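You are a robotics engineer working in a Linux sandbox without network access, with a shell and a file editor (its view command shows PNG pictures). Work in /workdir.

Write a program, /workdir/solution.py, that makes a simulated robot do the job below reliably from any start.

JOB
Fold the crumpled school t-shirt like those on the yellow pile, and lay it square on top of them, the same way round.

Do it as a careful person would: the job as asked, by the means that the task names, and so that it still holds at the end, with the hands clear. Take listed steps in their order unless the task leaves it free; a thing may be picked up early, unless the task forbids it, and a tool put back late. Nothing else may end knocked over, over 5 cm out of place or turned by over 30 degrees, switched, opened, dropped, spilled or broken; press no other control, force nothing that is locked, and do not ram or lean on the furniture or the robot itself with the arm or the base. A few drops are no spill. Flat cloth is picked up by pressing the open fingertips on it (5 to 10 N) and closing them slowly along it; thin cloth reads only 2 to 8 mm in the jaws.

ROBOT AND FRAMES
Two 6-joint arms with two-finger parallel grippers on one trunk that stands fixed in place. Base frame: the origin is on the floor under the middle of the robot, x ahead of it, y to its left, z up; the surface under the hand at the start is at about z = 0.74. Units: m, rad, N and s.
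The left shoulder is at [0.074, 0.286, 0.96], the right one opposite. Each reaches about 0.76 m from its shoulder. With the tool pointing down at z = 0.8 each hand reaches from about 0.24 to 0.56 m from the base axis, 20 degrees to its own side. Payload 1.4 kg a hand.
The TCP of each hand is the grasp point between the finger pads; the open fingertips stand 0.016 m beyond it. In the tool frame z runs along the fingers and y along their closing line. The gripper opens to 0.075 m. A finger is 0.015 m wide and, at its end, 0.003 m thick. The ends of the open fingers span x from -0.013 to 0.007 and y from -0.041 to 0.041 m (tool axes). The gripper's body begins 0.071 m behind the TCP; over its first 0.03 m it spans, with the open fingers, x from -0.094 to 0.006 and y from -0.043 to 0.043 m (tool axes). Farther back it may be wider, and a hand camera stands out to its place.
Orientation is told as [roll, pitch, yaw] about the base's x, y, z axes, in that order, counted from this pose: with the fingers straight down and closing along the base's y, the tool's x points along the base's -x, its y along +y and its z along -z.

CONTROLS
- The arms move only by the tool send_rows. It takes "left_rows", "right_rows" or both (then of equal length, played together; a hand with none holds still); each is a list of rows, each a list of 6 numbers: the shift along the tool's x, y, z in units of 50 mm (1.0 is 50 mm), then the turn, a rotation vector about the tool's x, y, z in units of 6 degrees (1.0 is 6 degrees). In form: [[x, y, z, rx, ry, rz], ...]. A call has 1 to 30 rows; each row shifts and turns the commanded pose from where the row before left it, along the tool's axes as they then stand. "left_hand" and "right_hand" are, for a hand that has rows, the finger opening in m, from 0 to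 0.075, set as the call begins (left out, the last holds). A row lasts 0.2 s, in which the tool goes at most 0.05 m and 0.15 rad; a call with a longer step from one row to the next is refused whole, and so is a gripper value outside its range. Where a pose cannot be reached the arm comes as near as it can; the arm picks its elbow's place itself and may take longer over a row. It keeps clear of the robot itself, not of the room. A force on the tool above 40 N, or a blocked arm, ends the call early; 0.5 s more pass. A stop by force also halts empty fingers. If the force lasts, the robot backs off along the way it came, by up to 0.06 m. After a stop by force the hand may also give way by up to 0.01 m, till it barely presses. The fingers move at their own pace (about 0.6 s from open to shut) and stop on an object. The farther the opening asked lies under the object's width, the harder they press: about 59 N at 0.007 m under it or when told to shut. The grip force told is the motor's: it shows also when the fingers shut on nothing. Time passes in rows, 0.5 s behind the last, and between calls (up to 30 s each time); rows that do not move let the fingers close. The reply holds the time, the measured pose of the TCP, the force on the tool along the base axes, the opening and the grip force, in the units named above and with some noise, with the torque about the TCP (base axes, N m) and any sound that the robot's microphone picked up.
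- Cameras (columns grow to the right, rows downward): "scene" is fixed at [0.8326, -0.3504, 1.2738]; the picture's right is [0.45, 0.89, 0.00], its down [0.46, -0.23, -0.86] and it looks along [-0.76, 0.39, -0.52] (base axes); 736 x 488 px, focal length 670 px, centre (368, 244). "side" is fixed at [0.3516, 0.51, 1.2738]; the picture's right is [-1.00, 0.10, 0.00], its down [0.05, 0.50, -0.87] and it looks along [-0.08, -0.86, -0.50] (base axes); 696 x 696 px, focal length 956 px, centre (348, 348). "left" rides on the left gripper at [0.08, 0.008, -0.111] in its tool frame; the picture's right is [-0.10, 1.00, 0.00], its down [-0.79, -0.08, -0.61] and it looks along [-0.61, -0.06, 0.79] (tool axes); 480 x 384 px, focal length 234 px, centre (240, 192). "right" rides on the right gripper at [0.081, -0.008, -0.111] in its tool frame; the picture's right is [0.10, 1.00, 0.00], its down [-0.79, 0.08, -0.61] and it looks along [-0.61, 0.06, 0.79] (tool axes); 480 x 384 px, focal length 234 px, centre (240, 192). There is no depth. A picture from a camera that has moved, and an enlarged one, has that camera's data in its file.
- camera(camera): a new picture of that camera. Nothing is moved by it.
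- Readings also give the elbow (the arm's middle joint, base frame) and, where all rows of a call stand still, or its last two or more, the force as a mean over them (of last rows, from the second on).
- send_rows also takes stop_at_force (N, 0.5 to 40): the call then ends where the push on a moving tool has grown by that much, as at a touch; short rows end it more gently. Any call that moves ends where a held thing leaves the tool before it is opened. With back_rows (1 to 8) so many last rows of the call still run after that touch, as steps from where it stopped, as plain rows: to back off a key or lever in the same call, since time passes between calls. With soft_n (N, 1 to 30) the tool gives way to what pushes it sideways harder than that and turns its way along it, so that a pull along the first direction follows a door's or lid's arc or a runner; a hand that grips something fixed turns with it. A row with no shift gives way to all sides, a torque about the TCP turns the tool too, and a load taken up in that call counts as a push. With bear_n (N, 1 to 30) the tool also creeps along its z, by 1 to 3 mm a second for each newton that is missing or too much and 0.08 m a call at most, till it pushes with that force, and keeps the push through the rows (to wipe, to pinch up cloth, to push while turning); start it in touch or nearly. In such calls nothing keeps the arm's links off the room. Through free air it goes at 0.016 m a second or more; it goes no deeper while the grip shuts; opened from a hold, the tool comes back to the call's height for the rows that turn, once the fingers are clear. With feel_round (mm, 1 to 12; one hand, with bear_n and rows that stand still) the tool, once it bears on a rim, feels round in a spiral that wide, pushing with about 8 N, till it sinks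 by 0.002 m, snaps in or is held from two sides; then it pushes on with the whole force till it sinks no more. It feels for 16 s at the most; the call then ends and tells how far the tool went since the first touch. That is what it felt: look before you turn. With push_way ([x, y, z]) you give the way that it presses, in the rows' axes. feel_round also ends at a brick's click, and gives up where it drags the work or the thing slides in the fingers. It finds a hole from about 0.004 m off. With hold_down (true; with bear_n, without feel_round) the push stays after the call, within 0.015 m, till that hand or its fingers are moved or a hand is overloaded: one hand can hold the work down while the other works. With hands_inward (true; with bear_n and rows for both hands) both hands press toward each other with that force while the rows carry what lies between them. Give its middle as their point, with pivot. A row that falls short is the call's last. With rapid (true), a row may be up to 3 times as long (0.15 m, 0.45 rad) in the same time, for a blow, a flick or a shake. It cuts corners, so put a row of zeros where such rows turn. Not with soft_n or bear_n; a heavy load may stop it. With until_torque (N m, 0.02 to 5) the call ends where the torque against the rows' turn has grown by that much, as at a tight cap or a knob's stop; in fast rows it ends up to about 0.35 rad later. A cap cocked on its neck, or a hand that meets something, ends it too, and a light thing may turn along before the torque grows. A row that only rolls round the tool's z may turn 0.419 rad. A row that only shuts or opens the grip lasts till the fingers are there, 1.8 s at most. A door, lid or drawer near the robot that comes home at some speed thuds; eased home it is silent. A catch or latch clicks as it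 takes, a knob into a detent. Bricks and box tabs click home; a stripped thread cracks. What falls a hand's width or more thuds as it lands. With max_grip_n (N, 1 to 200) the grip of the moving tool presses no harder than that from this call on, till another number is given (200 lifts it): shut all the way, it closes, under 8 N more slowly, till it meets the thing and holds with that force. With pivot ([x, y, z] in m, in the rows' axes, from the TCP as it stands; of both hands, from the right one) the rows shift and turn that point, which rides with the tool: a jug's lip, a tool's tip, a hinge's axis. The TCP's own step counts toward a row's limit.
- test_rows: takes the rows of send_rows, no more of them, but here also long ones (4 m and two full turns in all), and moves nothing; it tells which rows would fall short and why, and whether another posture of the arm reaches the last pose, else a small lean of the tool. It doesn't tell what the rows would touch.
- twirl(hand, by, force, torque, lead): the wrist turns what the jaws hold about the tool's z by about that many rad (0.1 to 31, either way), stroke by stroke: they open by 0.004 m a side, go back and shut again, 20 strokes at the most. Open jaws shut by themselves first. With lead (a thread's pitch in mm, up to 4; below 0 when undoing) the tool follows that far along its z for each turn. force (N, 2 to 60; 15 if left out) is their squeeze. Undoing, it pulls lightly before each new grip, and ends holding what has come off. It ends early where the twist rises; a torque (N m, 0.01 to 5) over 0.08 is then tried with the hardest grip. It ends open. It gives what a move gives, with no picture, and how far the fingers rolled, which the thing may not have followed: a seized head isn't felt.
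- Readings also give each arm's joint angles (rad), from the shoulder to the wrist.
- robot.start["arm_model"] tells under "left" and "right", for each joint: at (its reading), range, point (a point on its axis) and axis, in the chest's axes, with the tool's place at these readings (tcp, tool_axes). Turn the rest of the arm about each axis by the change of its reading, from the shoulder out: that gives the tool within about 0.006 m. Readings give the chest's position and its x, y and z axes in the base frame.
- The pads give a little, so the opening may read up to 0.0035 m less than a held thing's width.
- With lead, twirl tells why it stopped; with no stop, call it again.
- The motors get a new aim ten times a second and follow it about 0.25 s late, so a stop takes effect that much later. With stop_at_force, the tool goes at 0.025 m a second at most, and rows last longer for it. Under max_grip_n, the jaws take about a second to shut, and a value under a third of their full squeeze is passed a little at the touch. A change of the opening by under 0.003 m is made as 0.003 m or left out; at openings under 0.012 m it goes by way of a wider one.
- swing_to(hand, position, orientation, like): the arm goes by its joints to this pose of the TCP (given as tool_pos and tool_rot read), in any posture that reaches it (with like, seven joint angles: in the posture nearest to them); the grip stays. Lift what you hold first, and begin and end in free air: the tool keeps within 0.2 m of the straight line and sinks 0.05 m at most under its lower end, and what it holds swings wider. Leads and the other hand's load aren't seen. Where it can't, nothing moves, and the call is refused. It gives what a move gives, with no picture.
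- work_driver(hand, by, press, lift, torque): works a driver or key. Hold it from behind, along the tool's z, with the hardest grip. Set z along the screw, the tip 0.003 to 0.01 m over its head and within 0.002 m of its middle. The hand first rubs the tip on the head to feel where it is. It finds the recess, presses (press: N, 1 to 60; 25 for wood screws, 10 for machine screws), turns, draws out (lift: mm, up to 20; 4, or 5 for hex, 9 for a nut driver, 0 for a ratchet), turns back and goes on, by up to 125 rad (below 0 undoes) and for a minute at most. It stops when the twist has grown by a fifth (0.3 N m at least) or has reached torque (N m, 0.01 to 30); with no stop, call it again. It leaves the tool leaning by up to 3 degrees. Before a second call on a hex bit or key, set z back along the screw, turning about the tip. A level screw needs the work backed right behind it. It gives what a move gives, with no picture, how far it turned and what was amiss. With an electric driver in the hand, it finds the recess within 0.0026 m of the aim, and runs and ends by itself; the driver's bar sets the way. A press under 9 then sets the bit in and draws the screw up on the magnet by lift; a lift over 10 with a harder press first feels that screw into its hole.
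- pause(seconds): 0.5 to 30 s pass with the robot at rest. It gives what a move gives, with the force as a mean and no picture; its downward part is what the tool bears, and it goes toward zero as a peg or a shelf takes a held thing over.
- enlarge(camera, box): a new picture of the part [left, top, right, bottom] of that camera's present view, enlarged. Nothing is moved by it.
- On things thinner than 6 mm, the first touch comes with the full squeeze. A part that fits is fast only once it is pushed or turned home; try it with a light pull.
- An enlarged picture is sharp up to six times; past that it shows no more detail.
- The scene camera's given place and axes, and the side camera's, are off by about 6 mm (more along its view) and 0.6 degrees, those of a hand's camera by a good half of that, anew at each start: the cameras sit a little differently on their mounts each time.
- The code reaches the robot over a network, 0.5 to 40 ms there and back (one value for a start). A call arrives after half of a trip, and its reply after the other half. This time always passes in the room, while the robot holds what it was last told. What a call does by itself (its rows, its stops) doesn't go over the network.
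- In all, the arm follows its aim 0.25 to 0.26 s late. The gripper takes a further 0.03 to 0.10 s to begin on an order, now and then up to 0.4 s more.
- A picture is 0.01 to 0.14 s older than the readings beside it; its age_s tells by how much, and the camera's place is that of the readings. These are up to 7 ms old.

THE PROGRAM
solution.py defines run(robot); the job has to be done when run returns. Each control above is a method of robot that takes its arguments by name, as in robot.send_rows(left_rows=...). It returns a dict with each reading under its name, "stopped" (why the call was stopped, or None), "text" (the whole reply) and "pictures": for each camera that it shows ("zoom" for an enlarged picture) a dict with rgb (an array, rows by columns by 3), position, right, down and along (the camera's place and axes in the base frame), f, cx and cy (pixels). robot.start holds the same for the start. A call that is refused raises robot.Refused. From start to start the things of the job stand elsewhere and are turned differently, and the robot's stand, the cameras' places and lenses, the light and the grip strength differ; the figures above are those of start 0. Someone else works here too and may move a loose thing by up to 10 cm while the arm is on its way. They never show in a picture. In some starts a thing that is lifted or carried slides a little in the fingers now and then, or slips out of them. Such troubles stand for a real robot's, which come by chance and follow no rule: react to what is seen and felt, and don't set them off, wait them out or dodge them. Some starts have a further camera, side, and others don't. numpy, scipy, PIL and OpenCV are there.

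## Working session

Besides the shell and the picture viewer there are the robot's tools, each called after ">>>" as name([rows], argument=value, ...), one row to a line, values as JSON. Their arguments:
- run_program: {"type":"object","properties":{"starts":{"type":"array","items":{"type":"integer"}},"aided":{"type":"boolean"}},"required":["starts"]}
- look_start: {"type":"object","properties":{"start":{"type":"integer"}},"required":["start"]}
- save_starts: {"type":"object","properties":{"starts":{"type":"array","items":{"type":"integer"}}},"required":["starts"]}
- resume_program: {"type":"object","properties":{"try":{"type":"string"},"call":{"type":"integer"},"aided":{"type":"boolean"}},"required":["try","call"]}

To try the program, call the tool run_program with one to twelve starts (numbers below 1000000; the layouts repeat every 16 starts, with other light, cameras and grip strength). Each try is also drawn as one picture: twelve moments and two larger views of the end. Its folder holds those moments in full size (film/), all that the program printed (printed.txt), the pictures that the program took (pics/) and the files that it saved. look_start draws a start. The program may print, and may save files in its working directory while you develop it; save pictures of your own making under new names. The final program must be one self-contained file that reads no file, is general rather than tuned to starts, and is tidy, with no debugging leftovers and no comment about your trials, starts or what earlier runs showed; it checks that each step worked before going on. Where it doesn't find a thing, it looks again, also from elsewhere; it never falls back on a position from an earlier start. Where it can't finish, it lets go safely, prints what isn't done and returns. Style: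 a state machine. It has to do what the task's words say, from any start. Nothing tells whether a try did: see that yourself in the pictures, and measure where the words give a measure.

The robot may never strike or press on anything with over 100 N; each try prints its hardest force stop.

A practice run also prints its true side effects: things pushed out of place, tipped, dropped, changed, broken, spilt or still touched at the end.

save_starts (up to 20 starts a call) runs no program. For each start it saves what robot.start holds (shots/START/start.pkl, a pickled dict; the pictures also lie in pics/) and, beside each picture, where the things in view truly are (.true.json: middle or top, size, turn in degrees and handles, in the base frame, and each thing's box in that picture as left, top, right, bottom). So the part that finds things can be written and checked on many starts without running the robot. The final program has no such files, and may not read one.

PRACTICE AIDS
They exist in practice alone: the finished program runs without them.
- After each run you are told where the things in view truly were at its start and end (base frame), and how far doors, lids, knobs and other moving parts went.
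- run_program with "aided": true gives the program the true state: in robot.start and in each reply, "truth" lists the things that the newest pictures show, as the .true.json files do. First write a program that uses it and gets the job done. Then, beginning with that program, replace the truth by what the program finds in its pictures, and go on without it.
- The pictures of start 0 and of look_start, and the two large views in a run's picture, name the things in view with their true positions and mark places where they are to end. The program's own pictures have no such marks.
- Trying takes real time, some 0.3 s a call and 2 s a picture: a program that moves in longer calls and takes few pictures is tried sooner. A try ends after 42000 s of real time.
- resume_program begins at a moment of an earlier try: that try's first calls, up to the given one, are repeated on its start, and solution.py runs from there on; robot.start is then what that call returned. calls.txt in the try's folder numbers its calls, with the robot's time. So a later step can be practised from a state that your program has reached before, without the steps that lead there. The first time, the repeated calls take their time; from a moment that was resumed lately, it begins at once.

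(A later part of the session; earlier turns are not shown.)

```bash
cd /workdir && sed -n 1,330p dev/src/50_job.py
```

```text
# ---------------------------------------------------------------- the job

# Postures for the first look round: radius, outward swing, height, lean and spin of the tool.
SURVEY = [(0.20, -35, 1.02, 0, 0), (0.30, -35, 0.98, 0, 60), (0.25, -25, 1.08, 20, 0), (0.42, -10, 0.95, 0, -80),
          (0.42, 20, 0.90, 25, 0), (0.33, 40, 0.98, 0, 0), (0.22, 35, 1.02, 0, 0)]
# How far from the hem the hands hold the crease of a side, and how much farther out it lies there: the lower half is
# folded narrower, so that it stays hidden beneath the upper.
CREASE, TAPER = np.array([0.025, 0.375]), np.array([-0.006, 0.002])
# Ways of the fingertips as (distance, height). Any two corners: from the middle of the place where the shirt is to lie.
CORNER_LAY = np.array([(-0.2, 0.48), (-0.2, 0.39), (-0.14, 0.31), (0.16, 0.08), (0.2, 0.04), (0.2, 0.03)])
# The hem: towards the collar, from where the hem is to lie.
HEM_LAY = np.array([(0.41, 0.49), (0.40, 0.42), (0.37, 0.36), (0.07, 0.08), (0.01, 0.04)])
# The creases of the sides: outwards, from where the first is to lie and from where the second is pinched.
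FIRST_TUCK = np.array([(-0.37, 0.38), (-0.345, 0.32), (-0.14, 0.13), (-0.075, 0.05), (-0.035, 0.027), (0.0, 0.018)])
SECOND_TUCK = np.array([(-0.02, 0.03), (-0.075, 0.11), (-0.15, 0.168), (-0.118, 0.155), (-0.09, 0.095), (-0.075, 0.045),
                        (-0.045, 0.026), (-0.015, 0.018)])
# The middle crease: towards the collar, from where it is pinched.
ROLL = np.array([(0.015, 0.035), (0.07, 0.1), (0.13, 0.124), (0.05, 0.124), (-0.05, 0.115), (-0.125, 0.09),
                 (-0.165, 0.05), (-0.19, 0.022)])
ROLL_TILT = 0.4
# The packet's fold on its way onto the pile: share of the way, height over the pile, the swerve that swings a packet
# from off a corner into line, share of the tool's turn, and its tilt.
DRAG = np.array([(-0.05, 0.005, 0, 0, 0), (-0.03, 0.055, 0, 0, 0), (0.25, 0.08, 0.06, 0, 0),
                 (0.5, 0.08, 0.125, 0.2, 0.1), (0.72, 0.07, 0.1, 0.6, 0.2), (0.88, 0.04, 0.05, 0.9, 0.5),
                 (1, 0.018, 0, 1, 0.6)])
# The job is given up after so many seconds of the robot's time or the computer's, or after so many steps.
ROBOT_TIME, REAL_TIME, STEP_LIMIT = 1500, 25000, 220


def crease_routes(profile, side, offset, upper):
    """Routes for both ends of a side's crease in the shirt's frame, with the upper hand at the shoulder."""
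    return {hand: np.insert((np.array(profile, float) + (out, 0)) * (side, 1), 0, along, 1)
            for hand, along, out in zip((OTHER[upper], upper), CREASE, offset + TAPER)}


def part(routes, first, last=None):
    return {hand: route[first:last] for hand, route in routes.items()}


def leans_of(grasps):
    return {hand: yaw_and_lean(R)[1] for hand, (_, R) in grasps.items()}


def least_cost(choice):
    return choice[1]


class Job:
    """The state machine: each state is a method that returns the next one, or None at the end."""

    def __init__(self, robot):
        self.hands, self.began = Hands(robot), time.time()
        self.table = self.free = self.things = self.room = self.pile = None
        self.views = self.cloth = self.frame = self.packet = self.placed = self.badge = self.ends = self.corners = None
        self.lead, self.side, self.lay_sign, self.span, self.by_hem = 'left', 1, 1, 0.0, False
        self.folds, self.tries, self.stacking, self.offsets = 0, collections.Counter(), False, []
        self.undone = 'the shirt is not folded'

    @property
    def spent(self):
        """The share of the time that is used up."""
        return max(self.hands.time / ROBOT_TIME, (time.time() - self.began) / REAL_TIME)

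    def attempt(self, name, most):
        """Count a try of a step; whether it may still be made before the shirt is shaken out anew."""
        self.tries[name] += 1
        return self.tries[name] <= most

    def pinch(self, grasps, **options):
        self.hands.pinch(grasps, self.cloth.centre, **options)

    # ---- looking

    def survey(self):
        """Look all round, fit the arms' errors, and find the table, the pile and the shirt."""
        hands, views = self.hands, []
        for radius, swing, height, lean, spin in SURVEY + np.array([0, 10, 0, 0, 0]) * self.tries['survey']:
            goals = {}
            for hand, side in SIDE.items():
                out = heading(np.radians(swing * side))
                R = posed(np.radians((swing + spin) * side), out * np.radians(lean))
                goals[hand] = inverse(hand, at(shoulder_axis(hand)[:2] + radius * out, height), R)[0]
            hands.travel(goals, hold=2)
            views += map(hands.view, SIDE)
        for hand, arm in hands.arms.items():
            own = [view for view in views if view.lens.hand == hand]
            arm.white = table_white(own)
            for view in own:
                view.classify(arm.white)
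        hands.bundle = Bundle(hands.arms, views)
        self.table, bare = find_table(views, hands.bundle.agreed)
        self.free, self.things = find_room(self.table, bare, Map(views, ROOM).cloth)
        self.pile = find_pile(views, self.table)
        for blob in cloth_patches(views, self.table):
            if self.pile is None:
                points = spread_over(ROOM, grown(blob, 15))
                self.pile = find_pile(views + hands.look(points, [nearer_hand(points.mean(0))], least=3), self.table)
        if self.pile is None:
            raise Setback('no pile is in sight')
        self.see_pile()
        self.trace('flat site', round(self.flat_site(0.3)[0], 2))  # DEV
        if self.flat_site(0.3)[0] > 1.8:
            self.room = None
            raise Setback('too little of the table is in reach of both hands')
        self.cloth = self.shirt_in(views, ROOM)
        self.keep('survey', self.cloth.chart, lines=[(self.pile.corners(), (255, 0, 0)), (ROOM.outline(self.room > 0), (0, 0, 255))])  # DEV
        self.see_shirt(points_in(self.cloth.outline))
        return self.take_stock

    def view_pile(self):
        points = at(points_in(self.pile.corners(), 0.06), self.pile.top)
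        return self.hands.look(points, [nearer_hand(self.pile.origin)], least=3)

    def note_pile(self, views):
        """Take over the pile's place from these views; whether they show it well, and about where it was."""
        old = self.pile
        new = find_stack(views, at(old.place(old.badge), old.top))
        self.trace('pile', *((new.origin, new.way, new.top, new.length, new.width, new.badge, new.fullness) if new else ()))  # DEV
        whole = new is not None and new.fullness > 0.93 and old.width - 0.02 < new.width < new.length < COLLAR[0] / 1.6
        if whole:
            self.pile = new
        self.room = depth_in(self.free & ~ROOM.fill(self.pile.corners(0.035)), ROOM)
        relief = np.where(ROOM.fill(self.pile.corners(0.02)), self.pile.top, TABLE)
        relief[grown(self.things, 10) & ~ROOM.fill(self.pile.corners(0.2))] = TABLE + 0.11
        for arm in self.hands.arms.values():
            arm.relief = relief
        return whole and np.abs(new.corners() - old.corners()).max() < 0.04

    def see_pile(self):
        """Measure the pile from near by, and once more if it is not where it was."""
        if not self.note_pile(self.view_pile()):
            self.note_pile(self.view_pile())

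    def shirt_in(self, views, grid):
        """The largest patch of cloth on the table beside the pile."""
        self.views, views = views, list(map(copy.copy, views))
        for view in views:
            view.clear = view.clear & ~view.cover([self.pile.block(TABLE, 0.008)])
        chart = Map(views, grid)
        chart.cloth &= ROOM.sample(self.table, grid.xy) > 0.5
        blobs = chart.blobs()
        if not blobs:
            raise Setback('the shirt is not where it was')
        return Cloth(chart, blobs[0])

    def see_shirt(self, expected, hands=tuple(SIDE), least=1):
        """Look at the points where the shirt should be, and then at whatever of its outline is still unseen."""
        grid = around(expected.mean(0), max(0.42, np.ptp(expected, axis=0).max() / 2 + 0.1))
        views = self.hands.look(expected, hands, least=least)
        self.cloth = self.shirt_in(views, grid)
        for _ in range(2):
            unseen = grown(self.cloth.mask, 4) & ~self.cloth.chart.seen & ~grid.fill(self.pile.corners(0.04))
            if unseen.sum() < 30 or any(arm.holding for arm in self.hands.arms.values()):
                break
            views += self.hands.look(spread_over(grid, grown(unseen, 12), 40), hands, rounds=1)
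            self.cloth = self.shirt_in(views, grid)

    def see_packet(self, frame):
        """Look at the packet from at least two sides, with the hands that are near it."""
        hands = [hand for hand in SIDE if np.linalg.norm(frame.origin - shoulder_axis(hand)[:2]) < 0.75] or list(SIDE)
        self.see_shirt(points_in(frame.place(box((-0.12, 0.12), (-0.1, 0.1)))), hands, 2)

    def is_neat(self, length, width):
        """Whether the packet is a full rectangle of about this size; with time left, more is asked of it."""
        packet, grace = self.packet, 0.0 if self.spent < 0.5 else 0.005
        return (packet.fullness > 0.97 - 6 * grace and packet.overhang < 0.018 + grace and abs(packet.badge[1]) < 0.017
                and abs(packet.length - length) < 0.027 + grace and abs(packet.width - width) < 0.018 + grace)

    def take_stock(self):
        """Tell from the shirt's shape how far the work has got, and choose the next step."""
        cloth, pile = self.cloth, self.pile
        badge = cloth.badge(0.012 if self.folds > 1 else 0.004)
        if self.folds > 1 and badge is not None:
            self.packet = packet = Packet(cloth.grid, cloth.mask, badge, TABLE + 0.02)
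            self.trace('packet', packet.origin, packet.way, np.array([packet.length, packet.width, packet.fullness, packet.overhang]), packet.badge, badge[2])  # DEV
            self.keep('packet', cloth.chart, [badge], cloth.mask, [(packet.corners(), (255, 0, 0))])  # DEV
            if self.folds > 2 and self.is_neat(pile.length + 0.008, pile.width + 0.012):
                return self.stage
            if self.is_neat(COLLAR[0], pile.width - 0.003) and self.attempt('roll', 3):
                return self.roll
            print('the folds are not neat')
        if self.folds and badge is not None:
            halves = [match(cloth, HALF_FOLDED * (1, side)) + (side,) for side in (1, -1)]
            fit, self.frame, self.side = max(halves, key=rating)
            self.trace('half', round(fit, 3), self.side, self.frame.origin, self.frame.way, self.frame.local(badge))  # DEV
            if fit > 0.91 and self.attempt('second side', 3):
                return self.second_side
        fit, self.frame = match(cloth, FLAT)
        body_fit, body = match(cloth, BODY)
        self.trace('stock', round(fit, 3), round(body_fit, 3), self.frame.origin, self.frame.way, badge is not None and self.frame.local(badge))  # DEV
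        self.keep('stock', cloth.chart, [], cloth.mask, [(self.frame.place(FLAT), (0, 255, 0)), (body.place(BODY), (255, 0, 0))])  # DEV
        if fit > max(body_fit, 0.89 if self.folds else 0.8):
            return self.judge_lay(fit, badge is not None)
        if self.folds:
            return self.take_tip
        if self.by_hem and body_fit > 0.78 and self.attempt('hem', 5):
            self.frame = settle(self.frame, cloth, RIM[RIM[:, 0] > 0.1])[0]
            return self.turn_over if badge is None else self.take_sleeves
        held = [] if self.ends is None else cloth.held_corners(self.ends)
        body, misses = settle(body, cloth, RIM[LOWER])
        self.frame = body if body_fit > 0.7 and np.percentile(np.abs(misses), 80) < 0.011 else cloth.find_hem(held)
        if self.frame is not None and self.attempt('hem', 5):
            return self.take_hem
        twisted = cloth.area < 0.056
        self.corners = held if twisted else held and cloth.likely_sleeves(held)
        if not (self.corners and self.attempt('corners', 4)):
            return self.take_tip
        return self.take_corner if twisted else self.take_corners

    def judge_lay(self, fit, face_up):
        """The next step for a shirt that lies about flat: to fold it, to turn it over, or to lay one end anew."""
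        self.frame, misses = settle(self.frame, self.cloth, RIM)
        top, hem = (np.percentile(np.abs(misses[end]), 80) for end in (~LOWER, LOWER))
        self.trace('lay', self.frame.origin, self.frame.way, np.array([top, hem]), (misses[::3] * 1000).round())  # DEV
        allowed = 0.014 + 0.003 * self.tries['hem']
        if face_up and max(top, hem) < allowed and fit > 0.85 and self.attempt('first side', 3):
            return self.first_side
        if not self.attempt('hem', 5):
            return self.take_tip
        if top < 0.03 and not face_up:
            return self.turn_over
        return self.take_sleeves if hem > top and self.by_hem else self.take_hem

    # ---- opening the shirt out

    def trail_site(self, lead):
        """The effort, frame and route for drawing the shirt out behind one hand."""
        route, ends = [(-0.22, 0, 0.56), (-0.1, 0, 0.47), (0.27, 0, 0.2)], [(-0.2, 0, 0), (-0.05, 0, 0)]
        plan = {lead: route + ends, OTHER[lead]: ends}
        sites = find_sites(self.room, box((-0.2, 0.3), (-0.08, 0.08)),
                           lambda place: sum(strain(*item).sum(1) for item in place(plan).items()),
                           SIDE[lead] * np.radians(np.arange(-30, 151, 15)))
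        sites = [(cost + 0.03 * (bearing(site.way) - SIDE[lead]) ** 2, site) for cost, site in sites]
        effort, site = min(sites, key=rating)
        return effort, site, site.above(route)

    def pinch_one(self, places):
        """Pinch one of these places of the outline with one hand, which then leads: a pointed one, easy to draw out."""
        cloth, options = self.cloth, []
        for hand in SIDE:
            effort = self.trail_site(hand)[0]
            for index in places:
                grasps, cost = self.hands.choose({hand: cloth.grip_at(index, 0.025)})
                options.append((effort + cloth.bluntness[index] + 0.05 * cost, hand, grasps))
        _, self.lead, grasps = min(options, key=rating)
        self.pinch(grasps)

    def take_tip(self):
        """Pinch up the most pointed place of the outline."""
        self.pinch_one(np.r_[np.argsort(self.cloth.bluntness)[:150:6], 0:len(self.cloth.outline):40])
        return self.start_afresh

    def start_afresh(self):
        """Forget all progress: the shirt is in one hand, by any place."""
        self.folds, self.lay_sign, self.ends, self.stacking = 0, 1, None, False
        self.undone = 'the shirt is not folded'
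        self.tries.clear()
        return self.trail

    def trail(self):
        """Let the shirt hang from one hand and draw it out on the table, so that its lowest corner lies free."""
        hands, lead = self.hands, self.lead
        site, route = self.trail_site(lead)[1:]
        here = hands[lead].tip
        lift = [at(here, max(here[2], TABLE + 0.25)), at((here + route[0]) / 2, TABLE + 0.5)]
        hands.carry({lead: [*lift, *route]}, firm=0)
        self.see_shirt(points_in(site.place(box((-0.24, 0.08), (-0.08, 0.08)))), [OTHER[lead]])
        corner = self.cloth.grip_at(self.cloth.tip_towards(-site.way))
        self.trace('trail', lead, site.origin, site.way, 'tip', site.local(corner[0]))  # DEV
        self.keep('trail', self.cloth.chart, [corner[0]], self.cloth.mask)  # DEV
        self.tries['trail'] += 1
        grasps = hands.choose({OTHER[lead]: corner})[0]
        if self.tries['trail'] > 1 and grasps:
            self.pinch(grasps)
            return self.try_span
        hands.let_go([lead])
        self.pinch(hands.choose({lead: corner})[0])
        return self.trail

    def try_span(self):
        """Hold the shirt up taut: if the hands are not far apart they have no opposite corners, and one lets go."""
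        if self.hold_taut() > 0.405 or self.tries['trail'] > 2:
            return self.lay_down
        self.hands.let_go([OTHER[self.lead]], OPEN)
        self.hands.stand_aside([OTHER[self.lead]])
        return self.trail

    def spread_site(self, span):
        """The frame and routes for laying the shirt down from two corners so far apart."""
        plan, hem = abreast(CORNER_LAY, self.lay_sign * span), abreast([(-0.14, 0)], self.lay_sign * 0.3)
        footprint = np.array([(0.21, span / 2), (0.24, 0), (0.21, -span / 2), (0, -0.19), (-0.17, -0.16),
                              (-0.17, 0.16), (0, 0.19)])
        site = find_sites(self.room, footprint, lambda place: route_strain(place(plan)) + route_strain(place(hem)),
                          uncrossed(plan))[0][1]
        return site, site.routes(plan)

    def hold_taut(self):
        """Lift the shirt with both hands and draw them apart; returns the length of cloth between them."""
        hands = self.hands
        apart = np.clip(np.linalg.norm(hands['left'].tip - hands['right'].tip), 0.25, 0.43)
        hands.hang({hand: route[0] for hand, route in
                    self.spread_site(0.48)[0].routes(abreast([(-0.17, 0.48)], self.lay_sign * apart)).items()})
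        self.span = hands.stretch(0.52) - 0.012
        self.trace('taut', round(self.span, 3))  # DEV
        return self.span

    def spread(self):
        """Hold the shirt up taut by two corners; if they are as close as those of the hem, lay it as by those."""
        self.side = self.lay_sign
        return self.lay_flat if self.hold_taut() < 2 * HEM[1] + 0.005 else self.lay_down

    def lay_down(self):
        """Draw the shirt down on the table from both hands, with its lowest part trailing."""
        site, routes = self.spread_site(self.span)
        self.trace('spread', round(self.span, 3), site.origin, site.way)  # DEV
        self.hands.carry(routes, firm=0.05)
        return self.leave(routes, site.place(box((-0.2, 0.24), (-self.span / 2 - 0.03, self.span / 2 + 0.03))), False)

    def leave(self, routes, outline, by_hem):
        """Let go at the ends of the routes, and look at the shirt where it should lie."""
        self.ends, self.lay_sign, self.by_hem = np.array([route[-1, :2] for route in routes.values()]), 1, by_hem
        self.hands.let_go(list(SIDE))
        self.see_shirt(points_in(outline))
        return self.take_stock

    def take_corner(self):
        """Pinch one of the corners alone, so that the shirt untwists as it hangs."""
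        self.ends, self.tries['trail'] = None, 1
        self.pinch_one(self.corners)
```

```bash
cd /workdir && sed -n 330,650p dev/src/50_job.py
```

```text
        self.pinch_one(self.corners)
        return self.trail

    def corner_grasps(self, corners, liking=0.0):
        """The best grasps for two places of the outline, farther in if need be; and 1 or -1 for their order."""
        options = []
        for side, depth in itertools.product((1, -1), (0.018, 0.04)):
            grips = [self.cloth.grip_at(corner, depth) for corner in corners[::side]]
            grasps, cost = self.hands.choose(dict(zip(SIDE, grips)))
            options.append((cost + 500 * depth - liking * side, grasps, side))
        self.trace('corners', [round(o[0], 1) for o in options])  # DEV
        return min(options, key=rating)[1:]

    def take_corners(self):
        """Pinch the two corners that are most likely the sleeves; if they cannot be had together, the first alone."""
        grasps = self.corner_grasps(self.corners)[0]
        if grasps is None:
            self.corners = self.corners[:1]
            return self.take_corner
        self.ends = None
        self.pinch(grasps)
        return self.spread

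    def take_pair(self, corner, outwards):
        """Pinch a corner of the pattern and its mirror image; returns the side of the shirt that the left hand has."""
        frame = self.frame
        corners = [self.cloth.tip_towards(outwards * mirror @ frame.axes, frame.place(corner * mirror), 0.06)
                   for mirror in np.array([(1, 1), (1, -1)])]
        grasps, side = self.corner_grasps(corners, 3 * frame.way[0])
        self.ends, self.folds = None, 0
        self.pinch(grasps)
        self.span = np.linalg.norm(grasps['left'][0] - grasps['right'][0])
        return side

    def take_sleeves(self):
        """Pinch both sleeves, to lay the shirt down with the same face up."""
        self.lay_sign = self.take_pair(SLEEVE, (0.3, 1))
        return self.spread

    def turn_over(self):
        """Pinch both sleeves, to lay the shirt down the other way, with the other face up."""
        self.lay_sign = -self.take_pair(SLEEVE, (0.3, 1))
        return self.spread

    def take_hem(self):
        """Pinch both corners of the hem."""
        self.side = self.take_pair(HEM, (-1, 1))
        return self.lay_flat

    def flat_site(self, span):
        """The effort, frame and routes for laying the shirt down from its hem, such that a crease will be in reach."""
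        plan = abreast(HEM_LAY, span)
        creases = [crease_routes([(0, 0)], side, 0.09, upper) for side in (1, -1) for upper in SIDE]

        def effort(place):
            return route_strain(place(plan)) + np.min([crease_strain(place(ends)) for ends in creases], 0)

        cost, site = find_sites(self.room, SHIRT, effort, uncrossed(plan))[0]
        return cost, site, site.routes(plan)

    def lay_flat(self):
        """Hold the shirt up by its hem, and draw it down with the collar trailing."""
        hands = self.hands
        self.frame, routes = self.flat_site(self.side * min(self.span, 0.3))[1:]
        self.trace('lay site', self.frame.origin, self.frame.way)  # DEV
        hands.hang({hand: route[0] for hand, route in routes.items()})
        hands.carry(part(routes, 1), firm=0.5, step=0.04, tilts=np.outer([0, 0, 0.3, 0.5], self.frame.way))
        return self.leave(routes, self.frame.place(SHIRT), True)

    # ---- folding

    def crease_grasps(self, frame, ends, along, **plans):
        """Grasps and their cost for both ends of a crease that runs along a way, with the fingers closing across it."""
        return self.hands.choose({hand: (frame.place(end[0, :2]), along) for hand, end in ends.items()}, 0.25, **plans)

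    def middle_crease(self, frame, along, half):
        """The better grasps for rolling the crease across a strip, their cost, and the side that the left hand has."""
        onwards = [(at(ROLL[index, 0] * frame.way, ROLL[index, 1]), tilt * frame.way)
                   for index, tilt in ((2, 0), (-1, ROLL_TILT))]
        options = []
        for side in (1, -1):
            ends = abreast([(along, 0)], 2 * half * side)
            options.append(self.crease_grasps(frame, ends, across(frame.way), onwards=onwards) + (side,))
        return min(options, key=least_cost)

    def strip_sites(self, side, upper):
        """Costs and frames for laying the first crease, such that the other two will be in reach."""
        half, fold = self.pile.width / 2, COLLAR[0] - self.pile.length
        plan = crease_routes(np.r_[FIRST_TUCK, [(0.04, 0.08)]], side, half, upper)

        def effort(place):
            second = [crease_strain(place(crease_routes([(0, 0)], -side, half, hand))) for hand in SIDE]
            middle = [crease_strain(place(abreast([(fold, 0)], span)), [0.05])
                      + route_strain(place(abreast([(fold + ROLL[-1, 0] - 0.07, 0.1)], span)))
                      for span in (-0.156, 0.156)]
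            return route_strain(place(plan)) + np.min(second, 0) + np.min(middle, 0)

        sites = []
        for cost, site in find_sites(self.room, HALF_FOLDED[::5] * (1, -side), effort, uncrossed(plan))[:7]:
            second = min(self.crease_grasps(site, crease_routes([(0, 0)], -side, half, hand), site.way)[1]
                         for hand in SIDE)
            middle = self.middle_crease(site, fold, half - 0.014)[1]
            sites.append((3 * cost + min(second, 20) + min(middle, 20) + 0.3 * abs(site.angle_to(self.pile)), site))
        return sorted(sites, key=rating)

    def first_side(self):
        """Hang the shirt from the crease of one side, and lay it down with that side beneath."""
        hands, frame, half, options = self.hands, self.frame, self.pile.width / 2, []
        for side, upper in itertools.product((1, -1), SIDE):
            ends = crease_routes([(-0.003, 0)], side, half, upper)
            if SIDE[upper] * frame.way[1] > -0.3 and self.crease_grasps(frame, ends, frame.way)[1] < 12:
                for effort, site in self.strip_sites(side, upper)[:2]:
                    routes = site.routes(crease_routes(FIRST_TUCK, side, half, upper))
                    grasps, cost = self.crease_grasps(frame, ends, frame.way, turning=frame.angle_to(site),
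                                                      goals={hand: route[-1] for hand, route in routes.items()})
                    steep = sum(max(np.linalg.norm(lean) - 0.5, 0) for lean in leans_of(grasps or {}).values())
                    options.append((cost + effort + 15 * steep, side, site, routes, grasps))
        self.trace('first', [(round(o[0], 1), o[1], o[2].origin, round(np.degrees(bearing(o[2].way)))) for o in options])  # DEV
        if not options:
            return self.take_hem
        _, side, site, routes, grasps = min(options, key=rating)
        self.trace('  grasps', grasps and [(h, g[0], np.r_[yaw_and_lean(g[1])]) for h, g in grasps.items()])  # DEV
        self.pinch(grasps, least=0.0023)
        self.folds, self.ends = 1, None
        hands.hang({hand: route[0] for hand, route in routes.items()})
        hands.lay_crease(part(routes, 1), side * across(site.way))
        self.see_shirt(points_in(site.place(HALF_FOLDED * (1, -side))))
        return self.take_stock

    def second_side(self):
        """Pinch the other crease, lift it till its side hangs, and lay it back with that side beneath."""
        hands, side, wanted = self.hands, self.side, self.pile.width - 0.002
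        frame = settle(self.frame, self.cloth, (RIM * (1, side))[RIM[:, 1] > -0.06])[0]
        edge = frame.local(self.cloth.outline) * (1, -side)
        edge = edge[(edge[:, 0] > 0.07) & (edge[:, 0] < 0.37) & (edge[:, 1] > 0)]
        first = np.polyval(np.polyfit(*edge.T, 1), CREASE)
        widths = np.clip(2 * (first - TAPER)[1], wanted, wanted + 0.008) + 2 * TAPER
        ends = np.c_[CREASE, side * (widths - 0.008 - first)]
        self.trace('second', frame.origin, frame.way, first, ends[:, 1])  # DEV
        self.keep('first', self.cloth.chart, frame.place(ends), self.cloth.mask, [(frame.place(SHIRT), (0, 255, 0))])  # DEV
        grasps = min((self.crease_grasps(frame, dict(zip(order, ends[:, None])), frame.way)
                      for order in itertools.permutations(SIDE)), key=least_cost)[0]
        self.trace('tuck', grasps and [(h, g[0], np.r_[yaw_and_lean(g[1])]) for h, g in grasps.items()])  # DEV
        self.pinch(grasps)
        self.folds, out = 2, side * across(frame.way)
        routes = {hand: at(spot + SECOND_TUCK[:, :1] * out, TABLE + SECOND_TUCK[:, 1])
                  for hand, (spot, _) in grasps.items()}
        hands.carry(part(routes, 0, 3), firm=2, step=0.045)
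        hands.lay_crease(part(routes, 3), out)
        self.see_shirt(points_in(frame.place(box((0, COLLAR[0]), (-0.1, 0.1)))))
        return self.take_stock

    def roll(self):
        """Pinch the middle crease, and draw it low over the hem, so that the lower half rolls beneath the upper."""
        hands, strip = self.hands, self.packet
        length, half = self.pile.length + 0.008, strip.width / 2 - 0.016
        crease = strip.moved((strip.length / 2 - length, 0))
        grasps, _, side = self.middle_crease(crease, 0, half)
        self.trace('roll', grasps and [(h, g[0], np.r_[yaw_and_lean(g[1])]) for h, g in grasps.items()])  # DEV
        self.pinch(grasps, opening=0.045, top=0.04)
        self.folds, routes = 3, crease.routes(abreast(ROLL, side * (2 * half + 0.004)))
        leans = leans_of(grasps)
        hands.carry(part(routes, 0, 5), firm=6, leans=leans, step=0.045)
        hands.lay_crease(part(routes, 5), -strip.way, ROLL_TILT, leans)
        self.see_pile()
        self.see_packet(crease.moved((ROLL[-1, 0] + length / 2, 0)))
        return self.take_stock

    # ---- stacking

    def fold_grasps(self, aside=0.0):
        """Grasps for the packet's fold, so far aside from its middle; and where on the pile that place belongs."""
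        packet, pile, hand = self.packet, self.pile, nearer_hand(self.pile.origin)
        spot, goal = packet.place((0.004 - packet.length / 2, aside)), pile.place((0.01 - packet.length / 2, aside))
        return self.hands.choose({hand: (spot, across(packet.way))}, 0.5, {hand: goal}, packet.angle_to(pile))[0], goal

    def stage(self):
        """Slide the packet round the pile until it lies in its berth."""
        self.undone = 'the folded shirt is not on the pile'
        badge = at(self.pile.place(self.pile.badge), self.pile.top)
        seen = find_badge(self.views, badge, 0.12)
        if seen is not None and np.linalg.norm((seen - badge)[:2]) > 0.025:
            self.see_pile()
        berth, allowed = find_berth(self.pile, self.packet), 0.012 + 0.005 * self.tries['stage']
        along, sideways = berth.local(self.packet.origin)
        in_line = abs(sideways) < allowed and abs(berth.angle_to(self.packet)) < 10 * allowed
        if in_line and -0.002 - 0.4 * allowed < along < 0.05 and self.fold_grasps()[0]:
            return self.stack if self.attempt('stack', 3) else self.take_tip
        if not self.attempt('stage', 7):
            return self.take_tip
        self.see_packet(self.hands.shove(way_round(self.pile, self.packet, berth), TABLE, 7))
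        return self.take_stock

    def stack(self):
        """Take the packet by the middle of its fold, and draw it up onto the pile."""
        hands, packet, pile = self.hands, self.packet, self.pile
        hand, (shares, heights, swerves, turns, tilts) = nearer_hand(pile.origin), DRAG.T
        # The pinch is set a little aside, by the tool's lean, so that the packet trails straight.
        middle = self.fold_grasps()
        aside = self.fold_grasps(0.005 + 0.02 * leans_of(middle[0])[hand] @ across(packet.way))
        grasps, goal = aside if aside[0] else middle
        spot, swing = grasps[hand][0], packet.angle_to(pile)
        way = np.c_[shares * np.linalg.norm(goal - spot), swerves * pile.angle_to(find_berth(pile, packet))]
        route = at(Frame(spot, goal - spot).place(way), pile.top + heights)
        self.trace('stack', hand, np.r_[yaw_and_lean(grasps[hand][1])], spot, goal, packet.local(spot))  # DEV
        self.pinch(grasps, top=0.04)
        self.stacking, self.offsets = True, []
        # Close to the robot's shelf there is room for the nearly shut fingers, but only upright.
        gaps = shelf_distance(route[:, :2])
        tilts, firm = np.minimum(tilts, np.maximum(12 * (gaps - 0.035), -0.3)), 4 if gaps.min() > 0.07 else None
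        hands.carry({hand: route}, turns * swing, np.outer(tilts, pile.way), firm, leans_of(grasps), step=0.032)
        hands.stay([hand], grip={hand: 0.025}, touching=True)
        hands.rise([hand], pile.top + 0.11, firm=firm)
        return self.square_up

    def square_up(self):
        """See how the packet lies on the pile; slide it square if it is not, and take it off again if it is spoilt."""
        views = self.view_pile()
        self.badge = find_badge(views, at(self.pile.place(self.packet.badge), self.pile.top + 0.015), 0.12)
        if self.badge is None or self.badge[2] < self.pile.top + 0.008:
            if self.attempt('look', 1):
                return self.square_up
            self.stacking = False
            raise Setback('the shirt does not show on the pile')
        pile, packet, missed = locate_on_pile(views, self.pile, self.packet, self.badge)
        shift, askew = packet.local(pile.place((0.002, 0))), packet.angle_to(pile)
        error, self.placed = np.linalg.norm(shift) + 0.11 * abs(askew), packet
        self.offsets.append(np.r_[shift, 0.11 * askew])
        self.trace('on pile', self.badge, 'pile', pile.origin, round(self.pile.angle_to(pile), 3), 'shift', shift, round(askew, 3), round(error, 3), 'missed', round(missed, 3))  # DEV
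        self.keep('stacked', Map(views, around(pile.origin, 0.24), pile.top + 0.008), lines=[(pile.corners(), (255, 0, 0)), (packet.corners(), (0, 0, 255))])  # DEV
        allowed = 0.014 + 0.003 * (self.tries['square'] + self.tries['smooth'])
        if error > allowed and missed < 0.25 and self.attempt('square', 3):
            overshot = any(before @ after < 0 for before, after in zip(self.offsets, self.offsets[1:]))
            shift, askew = (0.8 * shift, 0.8 * askew) if overshot else beyond(shift, askew)
            frames = [packet.moved(share * shift, share * askew) for share in np.linspace(0, 1, 4)]
            self.hands.shove(frames, pile.top + 0.006, 3.5, 0.015)
            return self.square_up
        if error < 0.03 and missed < 0.2 and self.attempt('smooth', 1):
            return self.smooth
        grace = 0.0 if self.spent < 0.5 else 0.006
        if error > 0.024 + grace or missed > 0.115 + 7 * grace:
            self.undone = 'the shirt does not lie neatly on the pile'
            print(self.undone)
            return self.take_back if self.spent < 0.68 else None
        self.undone = None
        return None

    def smooth(self):
        """Press the fingertips lightly on the packet and spread them, at several places along its middle."""
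        hands, hand, top = self.hands, nearer_hand(self.pile.origin), self.pile.top
        for along in (-0.07, -0.015, 0.04):
            grasps = hands.choose({hand: (self.placed.place((along, 0)), self.placed.way)}, 0.4, z=top)[0]
            if grasps:
                hands.press(grasps, 0.03, 3, top + 0.006, 0.045)
                hands.stay([hand], 3, grip={hand: OPEN}, touching=True)
                hands.rise([hand], top + 0.11, firm=2)
        return self.square_up

    def take_back(self):
        """Pinch the spoilt packet at its badge, to lift it off the pile."""
        self.lead, spot = nearer_hand(self.badge), self.badge[:2]
        grasps = self.hands.choose({self.lead: (spot, self.pile.way)}, 2.0, z=self.pile.top)[0]
        self.hands.pinch(grasps, self.pile.origin, top=0.05, z=self.pile.top + 0.006)
        self.hands.rise([self.lead], TABLE + 0.36)
        return self.start_afresh

    # ---- when something goes wrong

    def recover(self):
        """After a setback: go on with the shirt as it hangs from one hand, or let it go and look for it anew."""
        hands = self.hands
        hanging = [hand for hand, arm in hands.arms.items() if arm.holding and arm.tip[2] > TABLE + 0.22]
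        if hanging:
            self.lead = hanging[0]
            hands.let_go([OTHER[self.lead]], OPEN)
            return self.start_afresh
        hands.let_go(list(SIDE), OPEN)
        if self.room is None:
            return self.survey if self.attempt('survey', 2) else None
        if self.stacking:
            return self.square_up
        self.see_pile()
        self.see_shirt(spread_over(ROOM, self.table & (np.linalg.norm(ROOM.xy, axis=-1) < 0.85)))
        self.see_shirt(points_in(self.cloth.outline))
        return self.take_stock

    def finish(self):
        """Lower whatever is still held, and leave the hands open and clear of everything."""
        hands, low = self.hands, TABLE + 0.13
        hanging = {hand: at(arm.tip, low) for hand, arm in hands.arms.items() if arm.holding and arm.tip[2] > low}
        try:
            if hanging:
                hands.carry(hanging, firm=0)
        finally:
            hands.let_go([hand for hand, arm in hands.arms.items() if arm.width < 0.02], OPEN)
            hands.stand_aside(list(SIDE))


def run(robot):
    job = Job(robot)
    state = job.survey
    for _ in range(STEP_LIMIT):
        if state is None or job.spent > (1.0 if job.folds else 0.85):
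            break
        try:
            state = state()
        except (Setback, ValueError, IndexError, TypeError, cv2.error) as setback:
            print('setback:', setback)
            state = job.recover
    try:
        job.finish()
    except Setback as setback:
        print('setback:', setback)
    print('not done: ' + job.undone if job.undone else 'the shirt lies folded on the pile')
```

```bash
cd /workdir && cat dev/src/25_scene.py dev/src/40_shirt.py
```

```text
# ---------------------------------------------------------------- the table and the pile

# The gap between the pile and the folded shirt that waits to be drawn onto it.
BERTH_GAP = 0.04


def find_table(views, agreed):
    """Cells of the table's top, and those among them on which nothing but cloth lies."""
    votes = weight = 0
    for view in views:
        quality = view.quality(ROOM)
        votes = votes + quality * view.flat(view.cloth | view.pale & (view.light > 0.6), ROOM)
        weight = weight + quality
    labels, count = ndimage.label(grown(grown(votes > 0.55 * weight + 0.01, -4), 4))
    hits = np.bincount(ROOM.sample(labels, agreed, 0).astype(int), minlength=count + 2)
    bare = labels == 1 + np.argmax(hits[1:])
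    table = ROOM.fill(cv2.convexHull(ROOM.outline(bare).astype(np.float32))[:, 0])
    return table, bare


def find_room(table, bare, cloth):
    """The free part of the table, bare or under the shirt, within reach and clear of other things; and those things."""
    free = bare | grown(cloth, 17) & table
    things = grown(grown(table & ~free & (shelf_distance(ROOM.xy) > 0.06), -10), 10)
    near = np.min([np.linalg.norm(ROOM.xy - shoulder_axis(hand)[:2], axis=-1) for hand in SIDE], 0) < 0.77
    return grown(grown(free, 5), -5) & near & ~grown(things, 22), things


def depth_in(mask, grid):
    """How far each cell lies inside a mask; below zero outside it."""
    return grid.cell * (ndimage.distance_transform_edt(mask) - ndimage.distance_transform_edt(~mask))


class Frame:
    """A place and a direction on the table; its coordinates run along that way and to the left of it."""

    def __init__(self, origin, way):
        self.origin, self.way = np.array(origin, float), unit(way)

    @property
    def axes(self):
        return np.array([self.way, across(self.way)])

    def place(self, local):
        return self.origin + np.asarray(local) @ self.axes

    def above(self, local):
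        """Points in the air from two coordinates and a height over the table."""
        local = np.asarray(local, float)
        return at(self.place(local[..., :2]), TABLE + local[..., 2])

    def routes(self, plan):
        return {hand: self.above(points) for hand, points in plan.items()}

    def local(self, xy):
        return (np.asarray(xy)[..., :2] - self.origin) @ self.axes.T

    def moved(self, shift, angle=0.0):
        """A copy that is shifted along its own axes and turned."""
        other = copy.copy(self)
        other.origin, other.way = self.place(shift), heading(bearing(self.way) + angle)
        return other

    def angle_to(self, other):
        return wrap(bearing(other.way) - bearing(self.way))


def box(along, sideways):
    """The corners of a rectangle between two limits each way."""
    return np.array([(along[i], sideways[j]) for i, j in ((0, 0), (0, 1), (1, 1), (1, 0))], float)


def beaded(corners, step=0.01):
    """Evenly spaced points along a chain of corners."""
    corners = np.asarray(corners, float)
    lengths = np.r_[0, np.cumsum(np.linalg.norm(np.diff(corners, axis=0), axis=1))]
    return resampled(np.arange(0, lengths[-1], step), lengths, corners)


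def spread_over(grid, mask, count=90):
    """About so many table points, evenly spread over a mask."""
    step = max(1, int(np.sqrt(mask.sum() / count)))
    return at(grid.xy[::step, ::step][mask[::step, ::step]], TABLE)


def points_in(polygon, margin=0.03):
    return spread_over(ROOM, grown(ROOM.fill(polygon), margin / ROOM.cell))


def find_sites(room, footprint, effort, angles):
    """For each angle, the (cost, frame) in which a footprint lies on the free table at the least effort; best first.

    The effort is told by a function; it is given one that turns the hands' local points into places in many frames.
    """
    origins = ROOM.xy[::5, ::5][(room[::5, ::5] > 0) & (ROOM.xy[::5, ::5, 0] < 0.75)]
    footprint, sites = beaded(np.r_[footprint, footprint[:1]], 0.05), []
    footprint = np.r_[footprint, (footprint[::3] + footprint.mean(0)) / 2]
    for angle in angles:
        frame = Frame((0, 0), heading(angle))
        margins = ROOM.sample(room, origins[:, None] + frame.place(footprint), 0)
        costs = (8 * np.maximum(0.008 - margins, 0) + 0.03 * np.maximum(0.04 - margins, 0)).sum(1)
        costs += effort(lambda plan: {hand: at(origins, 0.0)[:, None] + route
                                      for hand, route in frame.routes(plan).items()})
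        sites.append((costs.min(), Frame(origins[costs.argmin()], frame.way)))
    return sorted(sites, key=rating)


def rating(option):
    return option[0]


def uncrossed(plan):
    """The angles of a frame in which the left hand ends its route to the left of the right one."""
    return np.radians(np.arange(10, 171, 10)) - bearing(plan['left'][-1] - plan['right'][-1])


def abreast(profile, span):
    """Routes for both hands side by side, from a list of (way travelled, height); the left hand is at half the span."""
    return {hand: np.insert(np.array(profile, float), 1, side * span / 2, 1) for hand, side in SIDE.items()}


def find_badge(views, near, within=0.08):
    """Where the lines of sight to the badge meet near a point, or None if no view shows it whole."""
    grid, weight = around(near, within + 0.03), 0.04
    normal, pull, count = weight * np.outer(UP, UP), weight * near[2] * UP, 0
    for view in views:
        labels = ndimage.label(grown(grown(view.flat(view.badge, grid, near[2]) > 0.5, -3), 3))[0]
        spots = [labels == label for label in np.unique(labels)[1:]]
        spots = [(np.linalg.norm(grid.xy[spot].mean(0) - near[:2]), spot)
                 for spot in spots if spot.sum() * grid.cell ** 2 > 0.0005]
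        miss, spot = min(spots, key=rating, default=(np.inf, None))
        if miss < within and view.quality(grid, near[2])[grown(spot, 2)].min() > 0.15:
            way = unit(at(grid.xy[spot].mean(0), near[2]) - view.lens.position)
            sideways = np.eye(3) - np.outer(way, way)
            normal, pull, count = normal + sideways, pull + sideways @ view.lens.position, count + 1
    return np.linalg.solve(normal, pull) if count else None


class Packet(Frame):
    """Folded cloth seen from above: the rectangle round its middle, with the way along its length to the collar."""

    def __init__(self, grid, mask, badge, top):
        cells, outline = grid.xy[mask], grid.outline(mask)
        chords = (np.roll(outline, 30, 0) - outline) @ (1, 1j)
        ways = heading(np.angle((chords ** 4 / (np.abs(chords) ** 3 + 1e-12)).sum()) / 4 + np.array([0, np.pi / 2]))
        low, high = np.percentile(cells @ ways.T, [2, 98], axis=0)
        middle, sizes = (low + high) / 2 @ ways, (high - low) / 0.96
        # The badge lies off the middle along the length, which tells the axes of a nearly square packet apart.
        along = np.argmax(sizes + np.abs(ways @ (badge[:2] - middle)))
        super().__init__(middle, ways[along])
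        self.length, self.width, self.top = sizes[along], sizes[1 - along], top
        self.way *= 1 if (self.local(badge)[0] < 0) == (self.length < 0.32) else -1
        self.badge = self.local(badge)
        self.fullness = len(cells) * grid.cell ** 2 / (self.length * self.width)
        self.overhang = (np.abs(self.local(outline)) - (self.length / 2, self.width / 2)).max()

    def corners(self, margin=0.0):
        return self.place(box(*np.outer([self.length / 2 + margin, self.width / 2 + margin], [-1, 1])))

    def block(self, bottom=TABLE, margin=0.0):
        return np.r_[at(self.corners(margin), bottom), at(self.corners(margin), self.top + margin)]


def find_stack(views, near):
    """The stack with a badge on top near a point, measured without its sides; None if there is no such thing."""
    badge = find_badge(views, near, 0.14)
    if badge is None:
        return None
    grid = around(badge, 0.26)
    chart = Map(views, grid, badge[2] - 0.004)
    chart.cloth &= Map(views, grid, TABLE + 0.008).cloth
    for blob in chart.blobs():
        if grid.sample(blob, badge[None])[0] > 0.5:
            return Packet(grid, blob, badge, badge[2])
    return None


def cloth_patches(views, table):
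    chart = Map(views, ROOM, TABLE + 0.02)
    chart.cloth &= table
    return chart.blobs(0.015)


def find_pile(views, table):
    """The fullest rectangle with a badge on top among the patches of cloth."""
    stacks = [find_stack(views, at(ROOM.xy[blob].mean(0), TABLE + 0.04)) for blob in cloth_patches(views, table)]
    stacks = [stack for stack in stacks if stack and stack.fullness > 0.9]
    return max(stacks, key=lambda stack: stack.fullness, default=None)


def locate_on_pile(views, pile, packet, badge):
    """The pile and the packet on it, placed to fit the cloth and the badge in the views; and the share they miss."""
    packet = copy.copy(packet)
    packet.origin, packet.way, packet.top = badge[:2], pile.way, pile.top + 0.01
    zones = [view.clear & view.cover([pile.block(TABLE, 0.12)]) for view in views]
    area = sum((view.clear & view.cover([pile.block()])).sum() for view in views)

    def both(change):
        return pile.moved(change[:2], 7 * change[2]), packet.moved(change[3:5], 7 * change[5]).moved(-packet.badge)

    def missed(below, above):
        return sum(((view.cover([below.block(), above.block(pile.top)]) != view.cloth) & zone).sum()
                   for view, zone in zip(views, zones)) / area

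    def misfit(change):
        return missed(*both(change)) + 3 * np.abs(change[:3]).sum() + change[3:] ** 2 @ (500, 500, 5)

    change = np.zeros(6)
    for step in np.repeat([0.02, 0.01, 0.005, 0.0025], 4):
        change = min(change + step * np.r_[np.zeros((1, 6)), np.eye(6), -np.eye(6)], key=misfit)
    return *both(change), missed(*both(change))


def beyond(shift, angle):
    """A shift and a turn, each made longer by the slack that soft cloth takes up before it follows."""
    return shift + unit(shift) * min(np.linalg.norm(shift), 0.008), angle + np.clip(angle, -0.08, 0.08)


def find_berth(pile, packet):
    """Where the packet is to wait, its fold to the pile: beyond the collar, or off a corner if that is too far."""
    base = shoulder_axis(nearer_hand(pile.origin))[:2]
    fold, side = pile.moved((pile.length / 2 + BERTH_GAP, 0)), np.sign(pile.local(base)[1])
    if np.linalg.norm(fold.origin - base) > 0.68:
        fold = pile.moved((pile.length / 2 + 0.011, side * (pile.width / 2 + 0.04)), side * np.pi / 4)
    return fold.moved((packet.length / 2, 0))


def way_round(pile, packet, berth):
    """Frames that take the packet round the pile to its berth."""
    shares, start, end = np.linspace(0, 1, 13), pile.local(packet.origin), pile.local(berth.origin)
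    shift, angle = beyond(end - start, packet.angle_to(berth))
    line, askew = start + shares[:, None] * shift, angle * np.minimum(1.4 * shares, 1) - packet.angle_to(berth)
    keep_out = np.array([(pile.length + packet.length) / 2 + BERTH_GAP, pile.width + 0.07])
    keep_out = keep_out * (np.abs(end) / keep_out).max() + np.outer(np.minimum(0.07 * np.abs(askew), 0.035), (1, 0))
    line[1:] /= np.minimum((np.abs(line) / keep_out).max(1), 1)[1:, None]
    return [pile.moved(*step) for step in zip(line, pile.angle_to(berth) + askew)]

# ---------------------------------------------------------------- the shirt


class Cloth:
    """The shirt as it lies: its cells, its outline, and how pointed each place of the outline is."""

    def __init__(self, chart, mask):
        self.chart, self.grid, self.mask = chart, chart.grid, mask
        self.outline = self.grid.outline(mask)
        self.centre = self.grid.xy[mask].mean(0)
        self.area = mask.sum() * self.grid.cell ** 2
        kernel = disc(0.035 / self.grid.cell).astype(np.float32)
        layers = cv2.filter2D(at(self.grid.xy, 1.0) * mask[..., None], -1, kernel / kernel.sum())
        sums = layers[tuple(np.round(self.grid.index(self.outline)).astype(int).T)]
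        self.bluntness = sums[:, 2]
        self.inward = unit(sums[:, :2] / sums[:, 2:] - self.outline)
        smooth = ndimage.gaussian_filter1d(self.bluntness, 2, mode='wrap')
        self.corners = np.flatnonzero((smooth < 0.4) & (smooth == ndimage.minimum_filter1d(smooth, 31, mode='wrap')))

    def badge(self, height):
        """Where the badge shows on the cloth, which is about so thick; None if it does not."""
        spots = grown(grown(self.chart.badge & self.mask, -4), 4)
        if not spots.any():
            return None
        rough = at(np.median(self.grid.xy[spots], 0), TABLE + height)
        exact = find_badge(self.chart.views, rough)
        return rough if exact is None else exact

    def grip_at(self, index, depth=0.018):
        """The spot just inside a place of the outline, and the way inwards from there."""
        return self.outline[index] + depth * self.inward[index], self.inward[index]

    def tip_towards(self, way, near=None, within=0.09):
        """The place of the outline that lies farthest along a way, among those near a point."""
        score = self.outline @ unit(way) - 0.03 * self.bluntness
        if near is not None:
            score -= 3 * np.maximum(np.linalg.norm(self.outline - near, axis=1) - within, 0)
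        return np.argmax(score)

    def edge(self, first, last):
        """The shorter stretch of the outline from one of its places to another."""
        steps = int(wrap(last - first, len(self.outline)))
        return self.outline.take(first + np.sign(steps) * np.arange(abs(steps) + 1), 0, mode='wrap')

    def notch(self, first, last):
        """The depth of the hollow in the outline within a sleeve's length of one place, on the way to another."""
        edge = self.edge(first, last).astype(np.float32)
        hull = cv2.convexHull(np.r_[edge, [self.centre]].astype(np.float32))
        near = edge[np.linalg.norm(edge - edge[0], axis=1) < 0.15]
        return max(cv2.pointPolygonTest(hull, point.tolist(), True) for point in near)

    def held_corners(self, ends):
        """The places of the outline at which the shirt was let go, near two points."""
        back = unit(ends.mean(0) - self.centre)
        return [self.tip_towards(unit(end - other) + 0.5 * back, end, 0.05) for end, other in (ends, ends[::-1])]

    def find_hem(self, held):
        """The frame of the hem, if it shows as a straight edge between corners, one of them not held and no cuff."""
        def free(corner):
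            plain = all(self.notch(corner, corner + step) < 0.04 for step in (-110, 110))
            return plain and all(np.linalg.norm(self.outline[corner] - self.outline[other]) > 0.07 for other in held)

        options = [(0.03, None)]
        for pair in itertools.combinations(self.corners, 2):
            edge = self.edge(*pair)
            half = np.linalg.norm(edge[-1] - edge[0]) / 2
            frame = Frame((edge[0] + edge[-1]) / 2, across(edge[-1] - edge[0]))
            if 0.12 < half < 0.168 and any(self.bluntness[corner] < 0.33 and free(corner) for corner in pair):
                frame.way *= np.sign(frame.local(self.centre)[0])
                along, sideways = frame.local(edge).T
                behind = self.grid.sample(self.mask, frame.place(beaded([(0.07, -half), (0.07, half)]))).mean()
                bend = np.ptp(along[np.abs(sideways) < half - 0.025])
                options.append((bend + 0.4 * abs(half - HEM[1]) + 0.03 * (1 - behind), frame))
        return min(options, key=rating)[1]

    def likely_sleeves(self, held):
        """A corner that hung low and the held one that is its mate: a sleeve's armpit faces away from its mate."""
        line, options = Frame(self.outline[held[0]], across(np.subtract(*self.outline[held]))), []
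        for corner, (end, other) in itertools.product(self.corners, (held, held[::-1])):
            apart, beside = np.linalg.norm(self.outline[[end, other]] - self.outline[corner], axis=1)
            if min(apart, beside) > 0.1:
                score = min(self.notch(corner, other), 0.04) - self.notch(corner, end) - 0.2 * self.bluntness[corner]
                options.append((-score - 0.2 * apart - 0.1 * abs(line.local(self.outline[corner])[0]), (corner, end)))
        return min(options, key=rating, default=(0, None))[1]


# The flat shirt: how far each corner lies from the hem and from the middle line.
HEM, ARMPIT, CUFF, SLEEVE = np.array([(0, 0.155), (0.255, 0.157), (0.248, 0.203), (0.332, 0.246)])
SHOULDER, COLLAR, NECK = np.array([(0.382, 0.14), (0.425, 0.05), (0.413, 0)])
HALF_SHIRT = np.array([HEM, ARMPIT, CUFF, SLEEVE, SHOULDER, COLLAR, NECK])
SHIRT = np.r_[HALF_SHIRT, HALF_SHIRT[-2::-1] * [1, -1]]
# Its outline with the sleeves curled in a little: flat, with the collar flopped over, and with its right side beneath.
FLAT, BODY, HALF_FOLDED = (np.clip(beaded(np.r_[SHIRT, SHIRT[:1]]), (0, right), (top, 0.23))
                           for top, right in ((1, -0.23), (0.35, -0.23), (1, -0.09)))
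# The points of that outline that keep their places: the hem, the sides, the shoulders and the collar.
RIM = FLAT[(FLAT[:, 0] < 0.21) | (FLAT[:, 0] > 0.38)]
LOWER = RIM[:, 0] < 0.3


def match(cloth, pattern):
    """How much a pattern and the cloth can have in common, up to one, and the frame in which they do."""
    grid, patch = around(cloth.centre, 0.5, 0.008), around((0, 0), 0.32, 0.008)
    mask, options = cloth.grid.sample(cloth.mask, grid.xy), []
    for angle in np.radians(np.arange(0, 360, 5)):
        frame = Frame(-0.2 * heading(angle), heading(angle))
        inside = blur(patch.fill(frame.place(pattern)), 1) > 0.68
        common = cv2.matchTemplate(mask, inside.astype(np.float32), cv2.TM_CCORR)
        corner = grid.place(np.unravel_index(common.argmax(), common.shape))
        share = common.max() / (inside.sum() + mask.sum() - common.max())
        options.append((share, Frame(corner - patch.low + frame.origin, frame.way)))
    return max(options, key=rating)


def settle(frame, cloth, points):
    """The frame adjusted so that points of the pattern lie on the cloth's outline, and how far each stays outside."""
    depth = -depth_in(cloth.mask, cloth.grid)

    def moved(change):
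        return Frame(frame.origin + change[:2], heading(bearing(frame.way) + change[2] / 0.2))

    def misses(change):
        return cloth.grid.sample(depth, moved(change[:3] * 0.01).place(points))

    found = np.zeros(3)
    for scale in (0.03, 0.015):
        found = optimize.least_squares(misses, found, lambda x: optimize.approx_fprime(x, misses, 0.2),
                                       loss='cauchy', f_scale=scale).x
    return moved(found * 0.01), misses(found)
```

```bash
cd /workdir && cat runs/037_start101/printed.txt | head -40; grep -n -i "stop\|block\|short" runs/037_start101/calls.txt | cut -c1-260 | head -30; cat dev/exp3.py; cat dev/exp2.py; cat dev/dryall.sh
```

```text
the shirt does not lie neatly on the pile
setback: a move was stopped: stopped in row 8 (right hand): the force on the tool passed its limit at 40 N (the readings are from after the stop); the commanded pose is now the measured one
setback: the folded shirt is out of reach
setback: the folded shirt is out of reach
setback: the folded shirt is out of reach
the folds are not neat
setback: a move was stopped: stopped in row 13 (right hand): the arm was blocked; the commanded pose is now the measured one
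setback: a move was stopped: stopped in row 11 (right hand): the force on the tool passed its limit at 82 N (the readings are from after the stop); the commanded pose is now the measured one
setback: a move was stopped: stopped in row 4 (right hand): the force on the tool passed its limit at 40 N (the readings are from after the stop); the commanded pose is now the measured one
setback: a move was stopped: stopped in row 4 (right hand): the arm was blocked; the commanded pose is now the measured one
setback: a move was stopped: stopped in row 1 (right hand): the arm was blocked; the commanded pose is now the measured one
setback: a move was stopped: stopped in row 1 (right hand): the arm was blocked; the commanded pose is now the measured one
setback: a move was stopped: stopped in row 1 (right hand): the arm was blocked; the commanded pose is now the measured one
setback: a move fell short
setback: a move fell short
setback: a move fell short
setback: a move fell short
setback: a move fell short
setback: a move fell short
setback: a move was stopped: stopped in row 1 (right hand): the arm was blocked; the commanded pose is now the measured one
the shirt lies folded on the pile
def run(robot):
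    import os, traceback
    start=int(os.path.basename(os.getcwd()).split('start')[-1]); mode=(start//16)%4
    link=devhooks.Link(robot); job=Job(link); job.survey(); hands=job.hands
    old=hands.send
    def send(aims,grip=None,touching=False,**o):
        if 'bear_n' in o and mode:
            (hand,(P,A)),=aims.items(); n=len(P); size=30 if mode==1 else 6
            if mode==3 and n>2: o.pop('bear_n'); return old(aims,grip,touching,**o)
            for i in range(0,n,size):
                old({hand:(P[i:i+size],A[i:i+size])},grip,touching,push_way=(hands[hand].aim[1].T@-UP).tolist(),**o)
            return n
        return old(aims,grip,touching,**o)
    hands.send=send
    F=lambda x,y,a: Frame((x,y),heading(a))
    cases=[(F(.668,-.668,.18),(-.007,.011),-.23),(F(.689,-.682,.29),(-.02,.031),-.36),(F(.68,-.66,.0),(-.04,.02),0),(F(.66,-.55,.0),(0,-.12),0),(F(.64,-.12,1.9),(-.5,.1),-1.9)]
    for f,shift,a in cases:
        try: hands.shove([f.moved(s*np.array(shift),s*a) for s in np.linspace(0,1,7)],TABLE,7)
        except Setback as e:
            devhooks.log('SETBACK',e)
            try: hands.let_go(list(SIDE),OPEN)
            except Setback as e: devhooks.log('SETBACK',e)
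    hands.stand_aside(list(SIDE))
def run(robot):
    devhooks.drive(globals(),robot,setbacks=5,minutes=200,limit=220)
#!/bin/bash
export OMP_NUM_THREADS=1 OPENBLAS_NUM_THREADS=1
echo $@ | tr ' ' '\n' | xargs -P2 -I{} sh -c 'python /workdir/dev/fake.py {} > /tmp/fake_{}.out 2>&1'
for s in $@; do echo "== $s: $(grep -c BAD /tmp/fake_$s.out) bad, $(grep -c ARMS /tmp/fake_$s.out) arms; $(tail -2 /tmp/fake_$s.out | tr '\n' ' ')"; grep -E 'SETBACK|PATH|Error' /tmp/fake_start$s/log.txt | grep -v "'scene'" | sed 's/survey take_tip start_afresh trail trail spread take_corners spread//' | cut -c1-250; done
```

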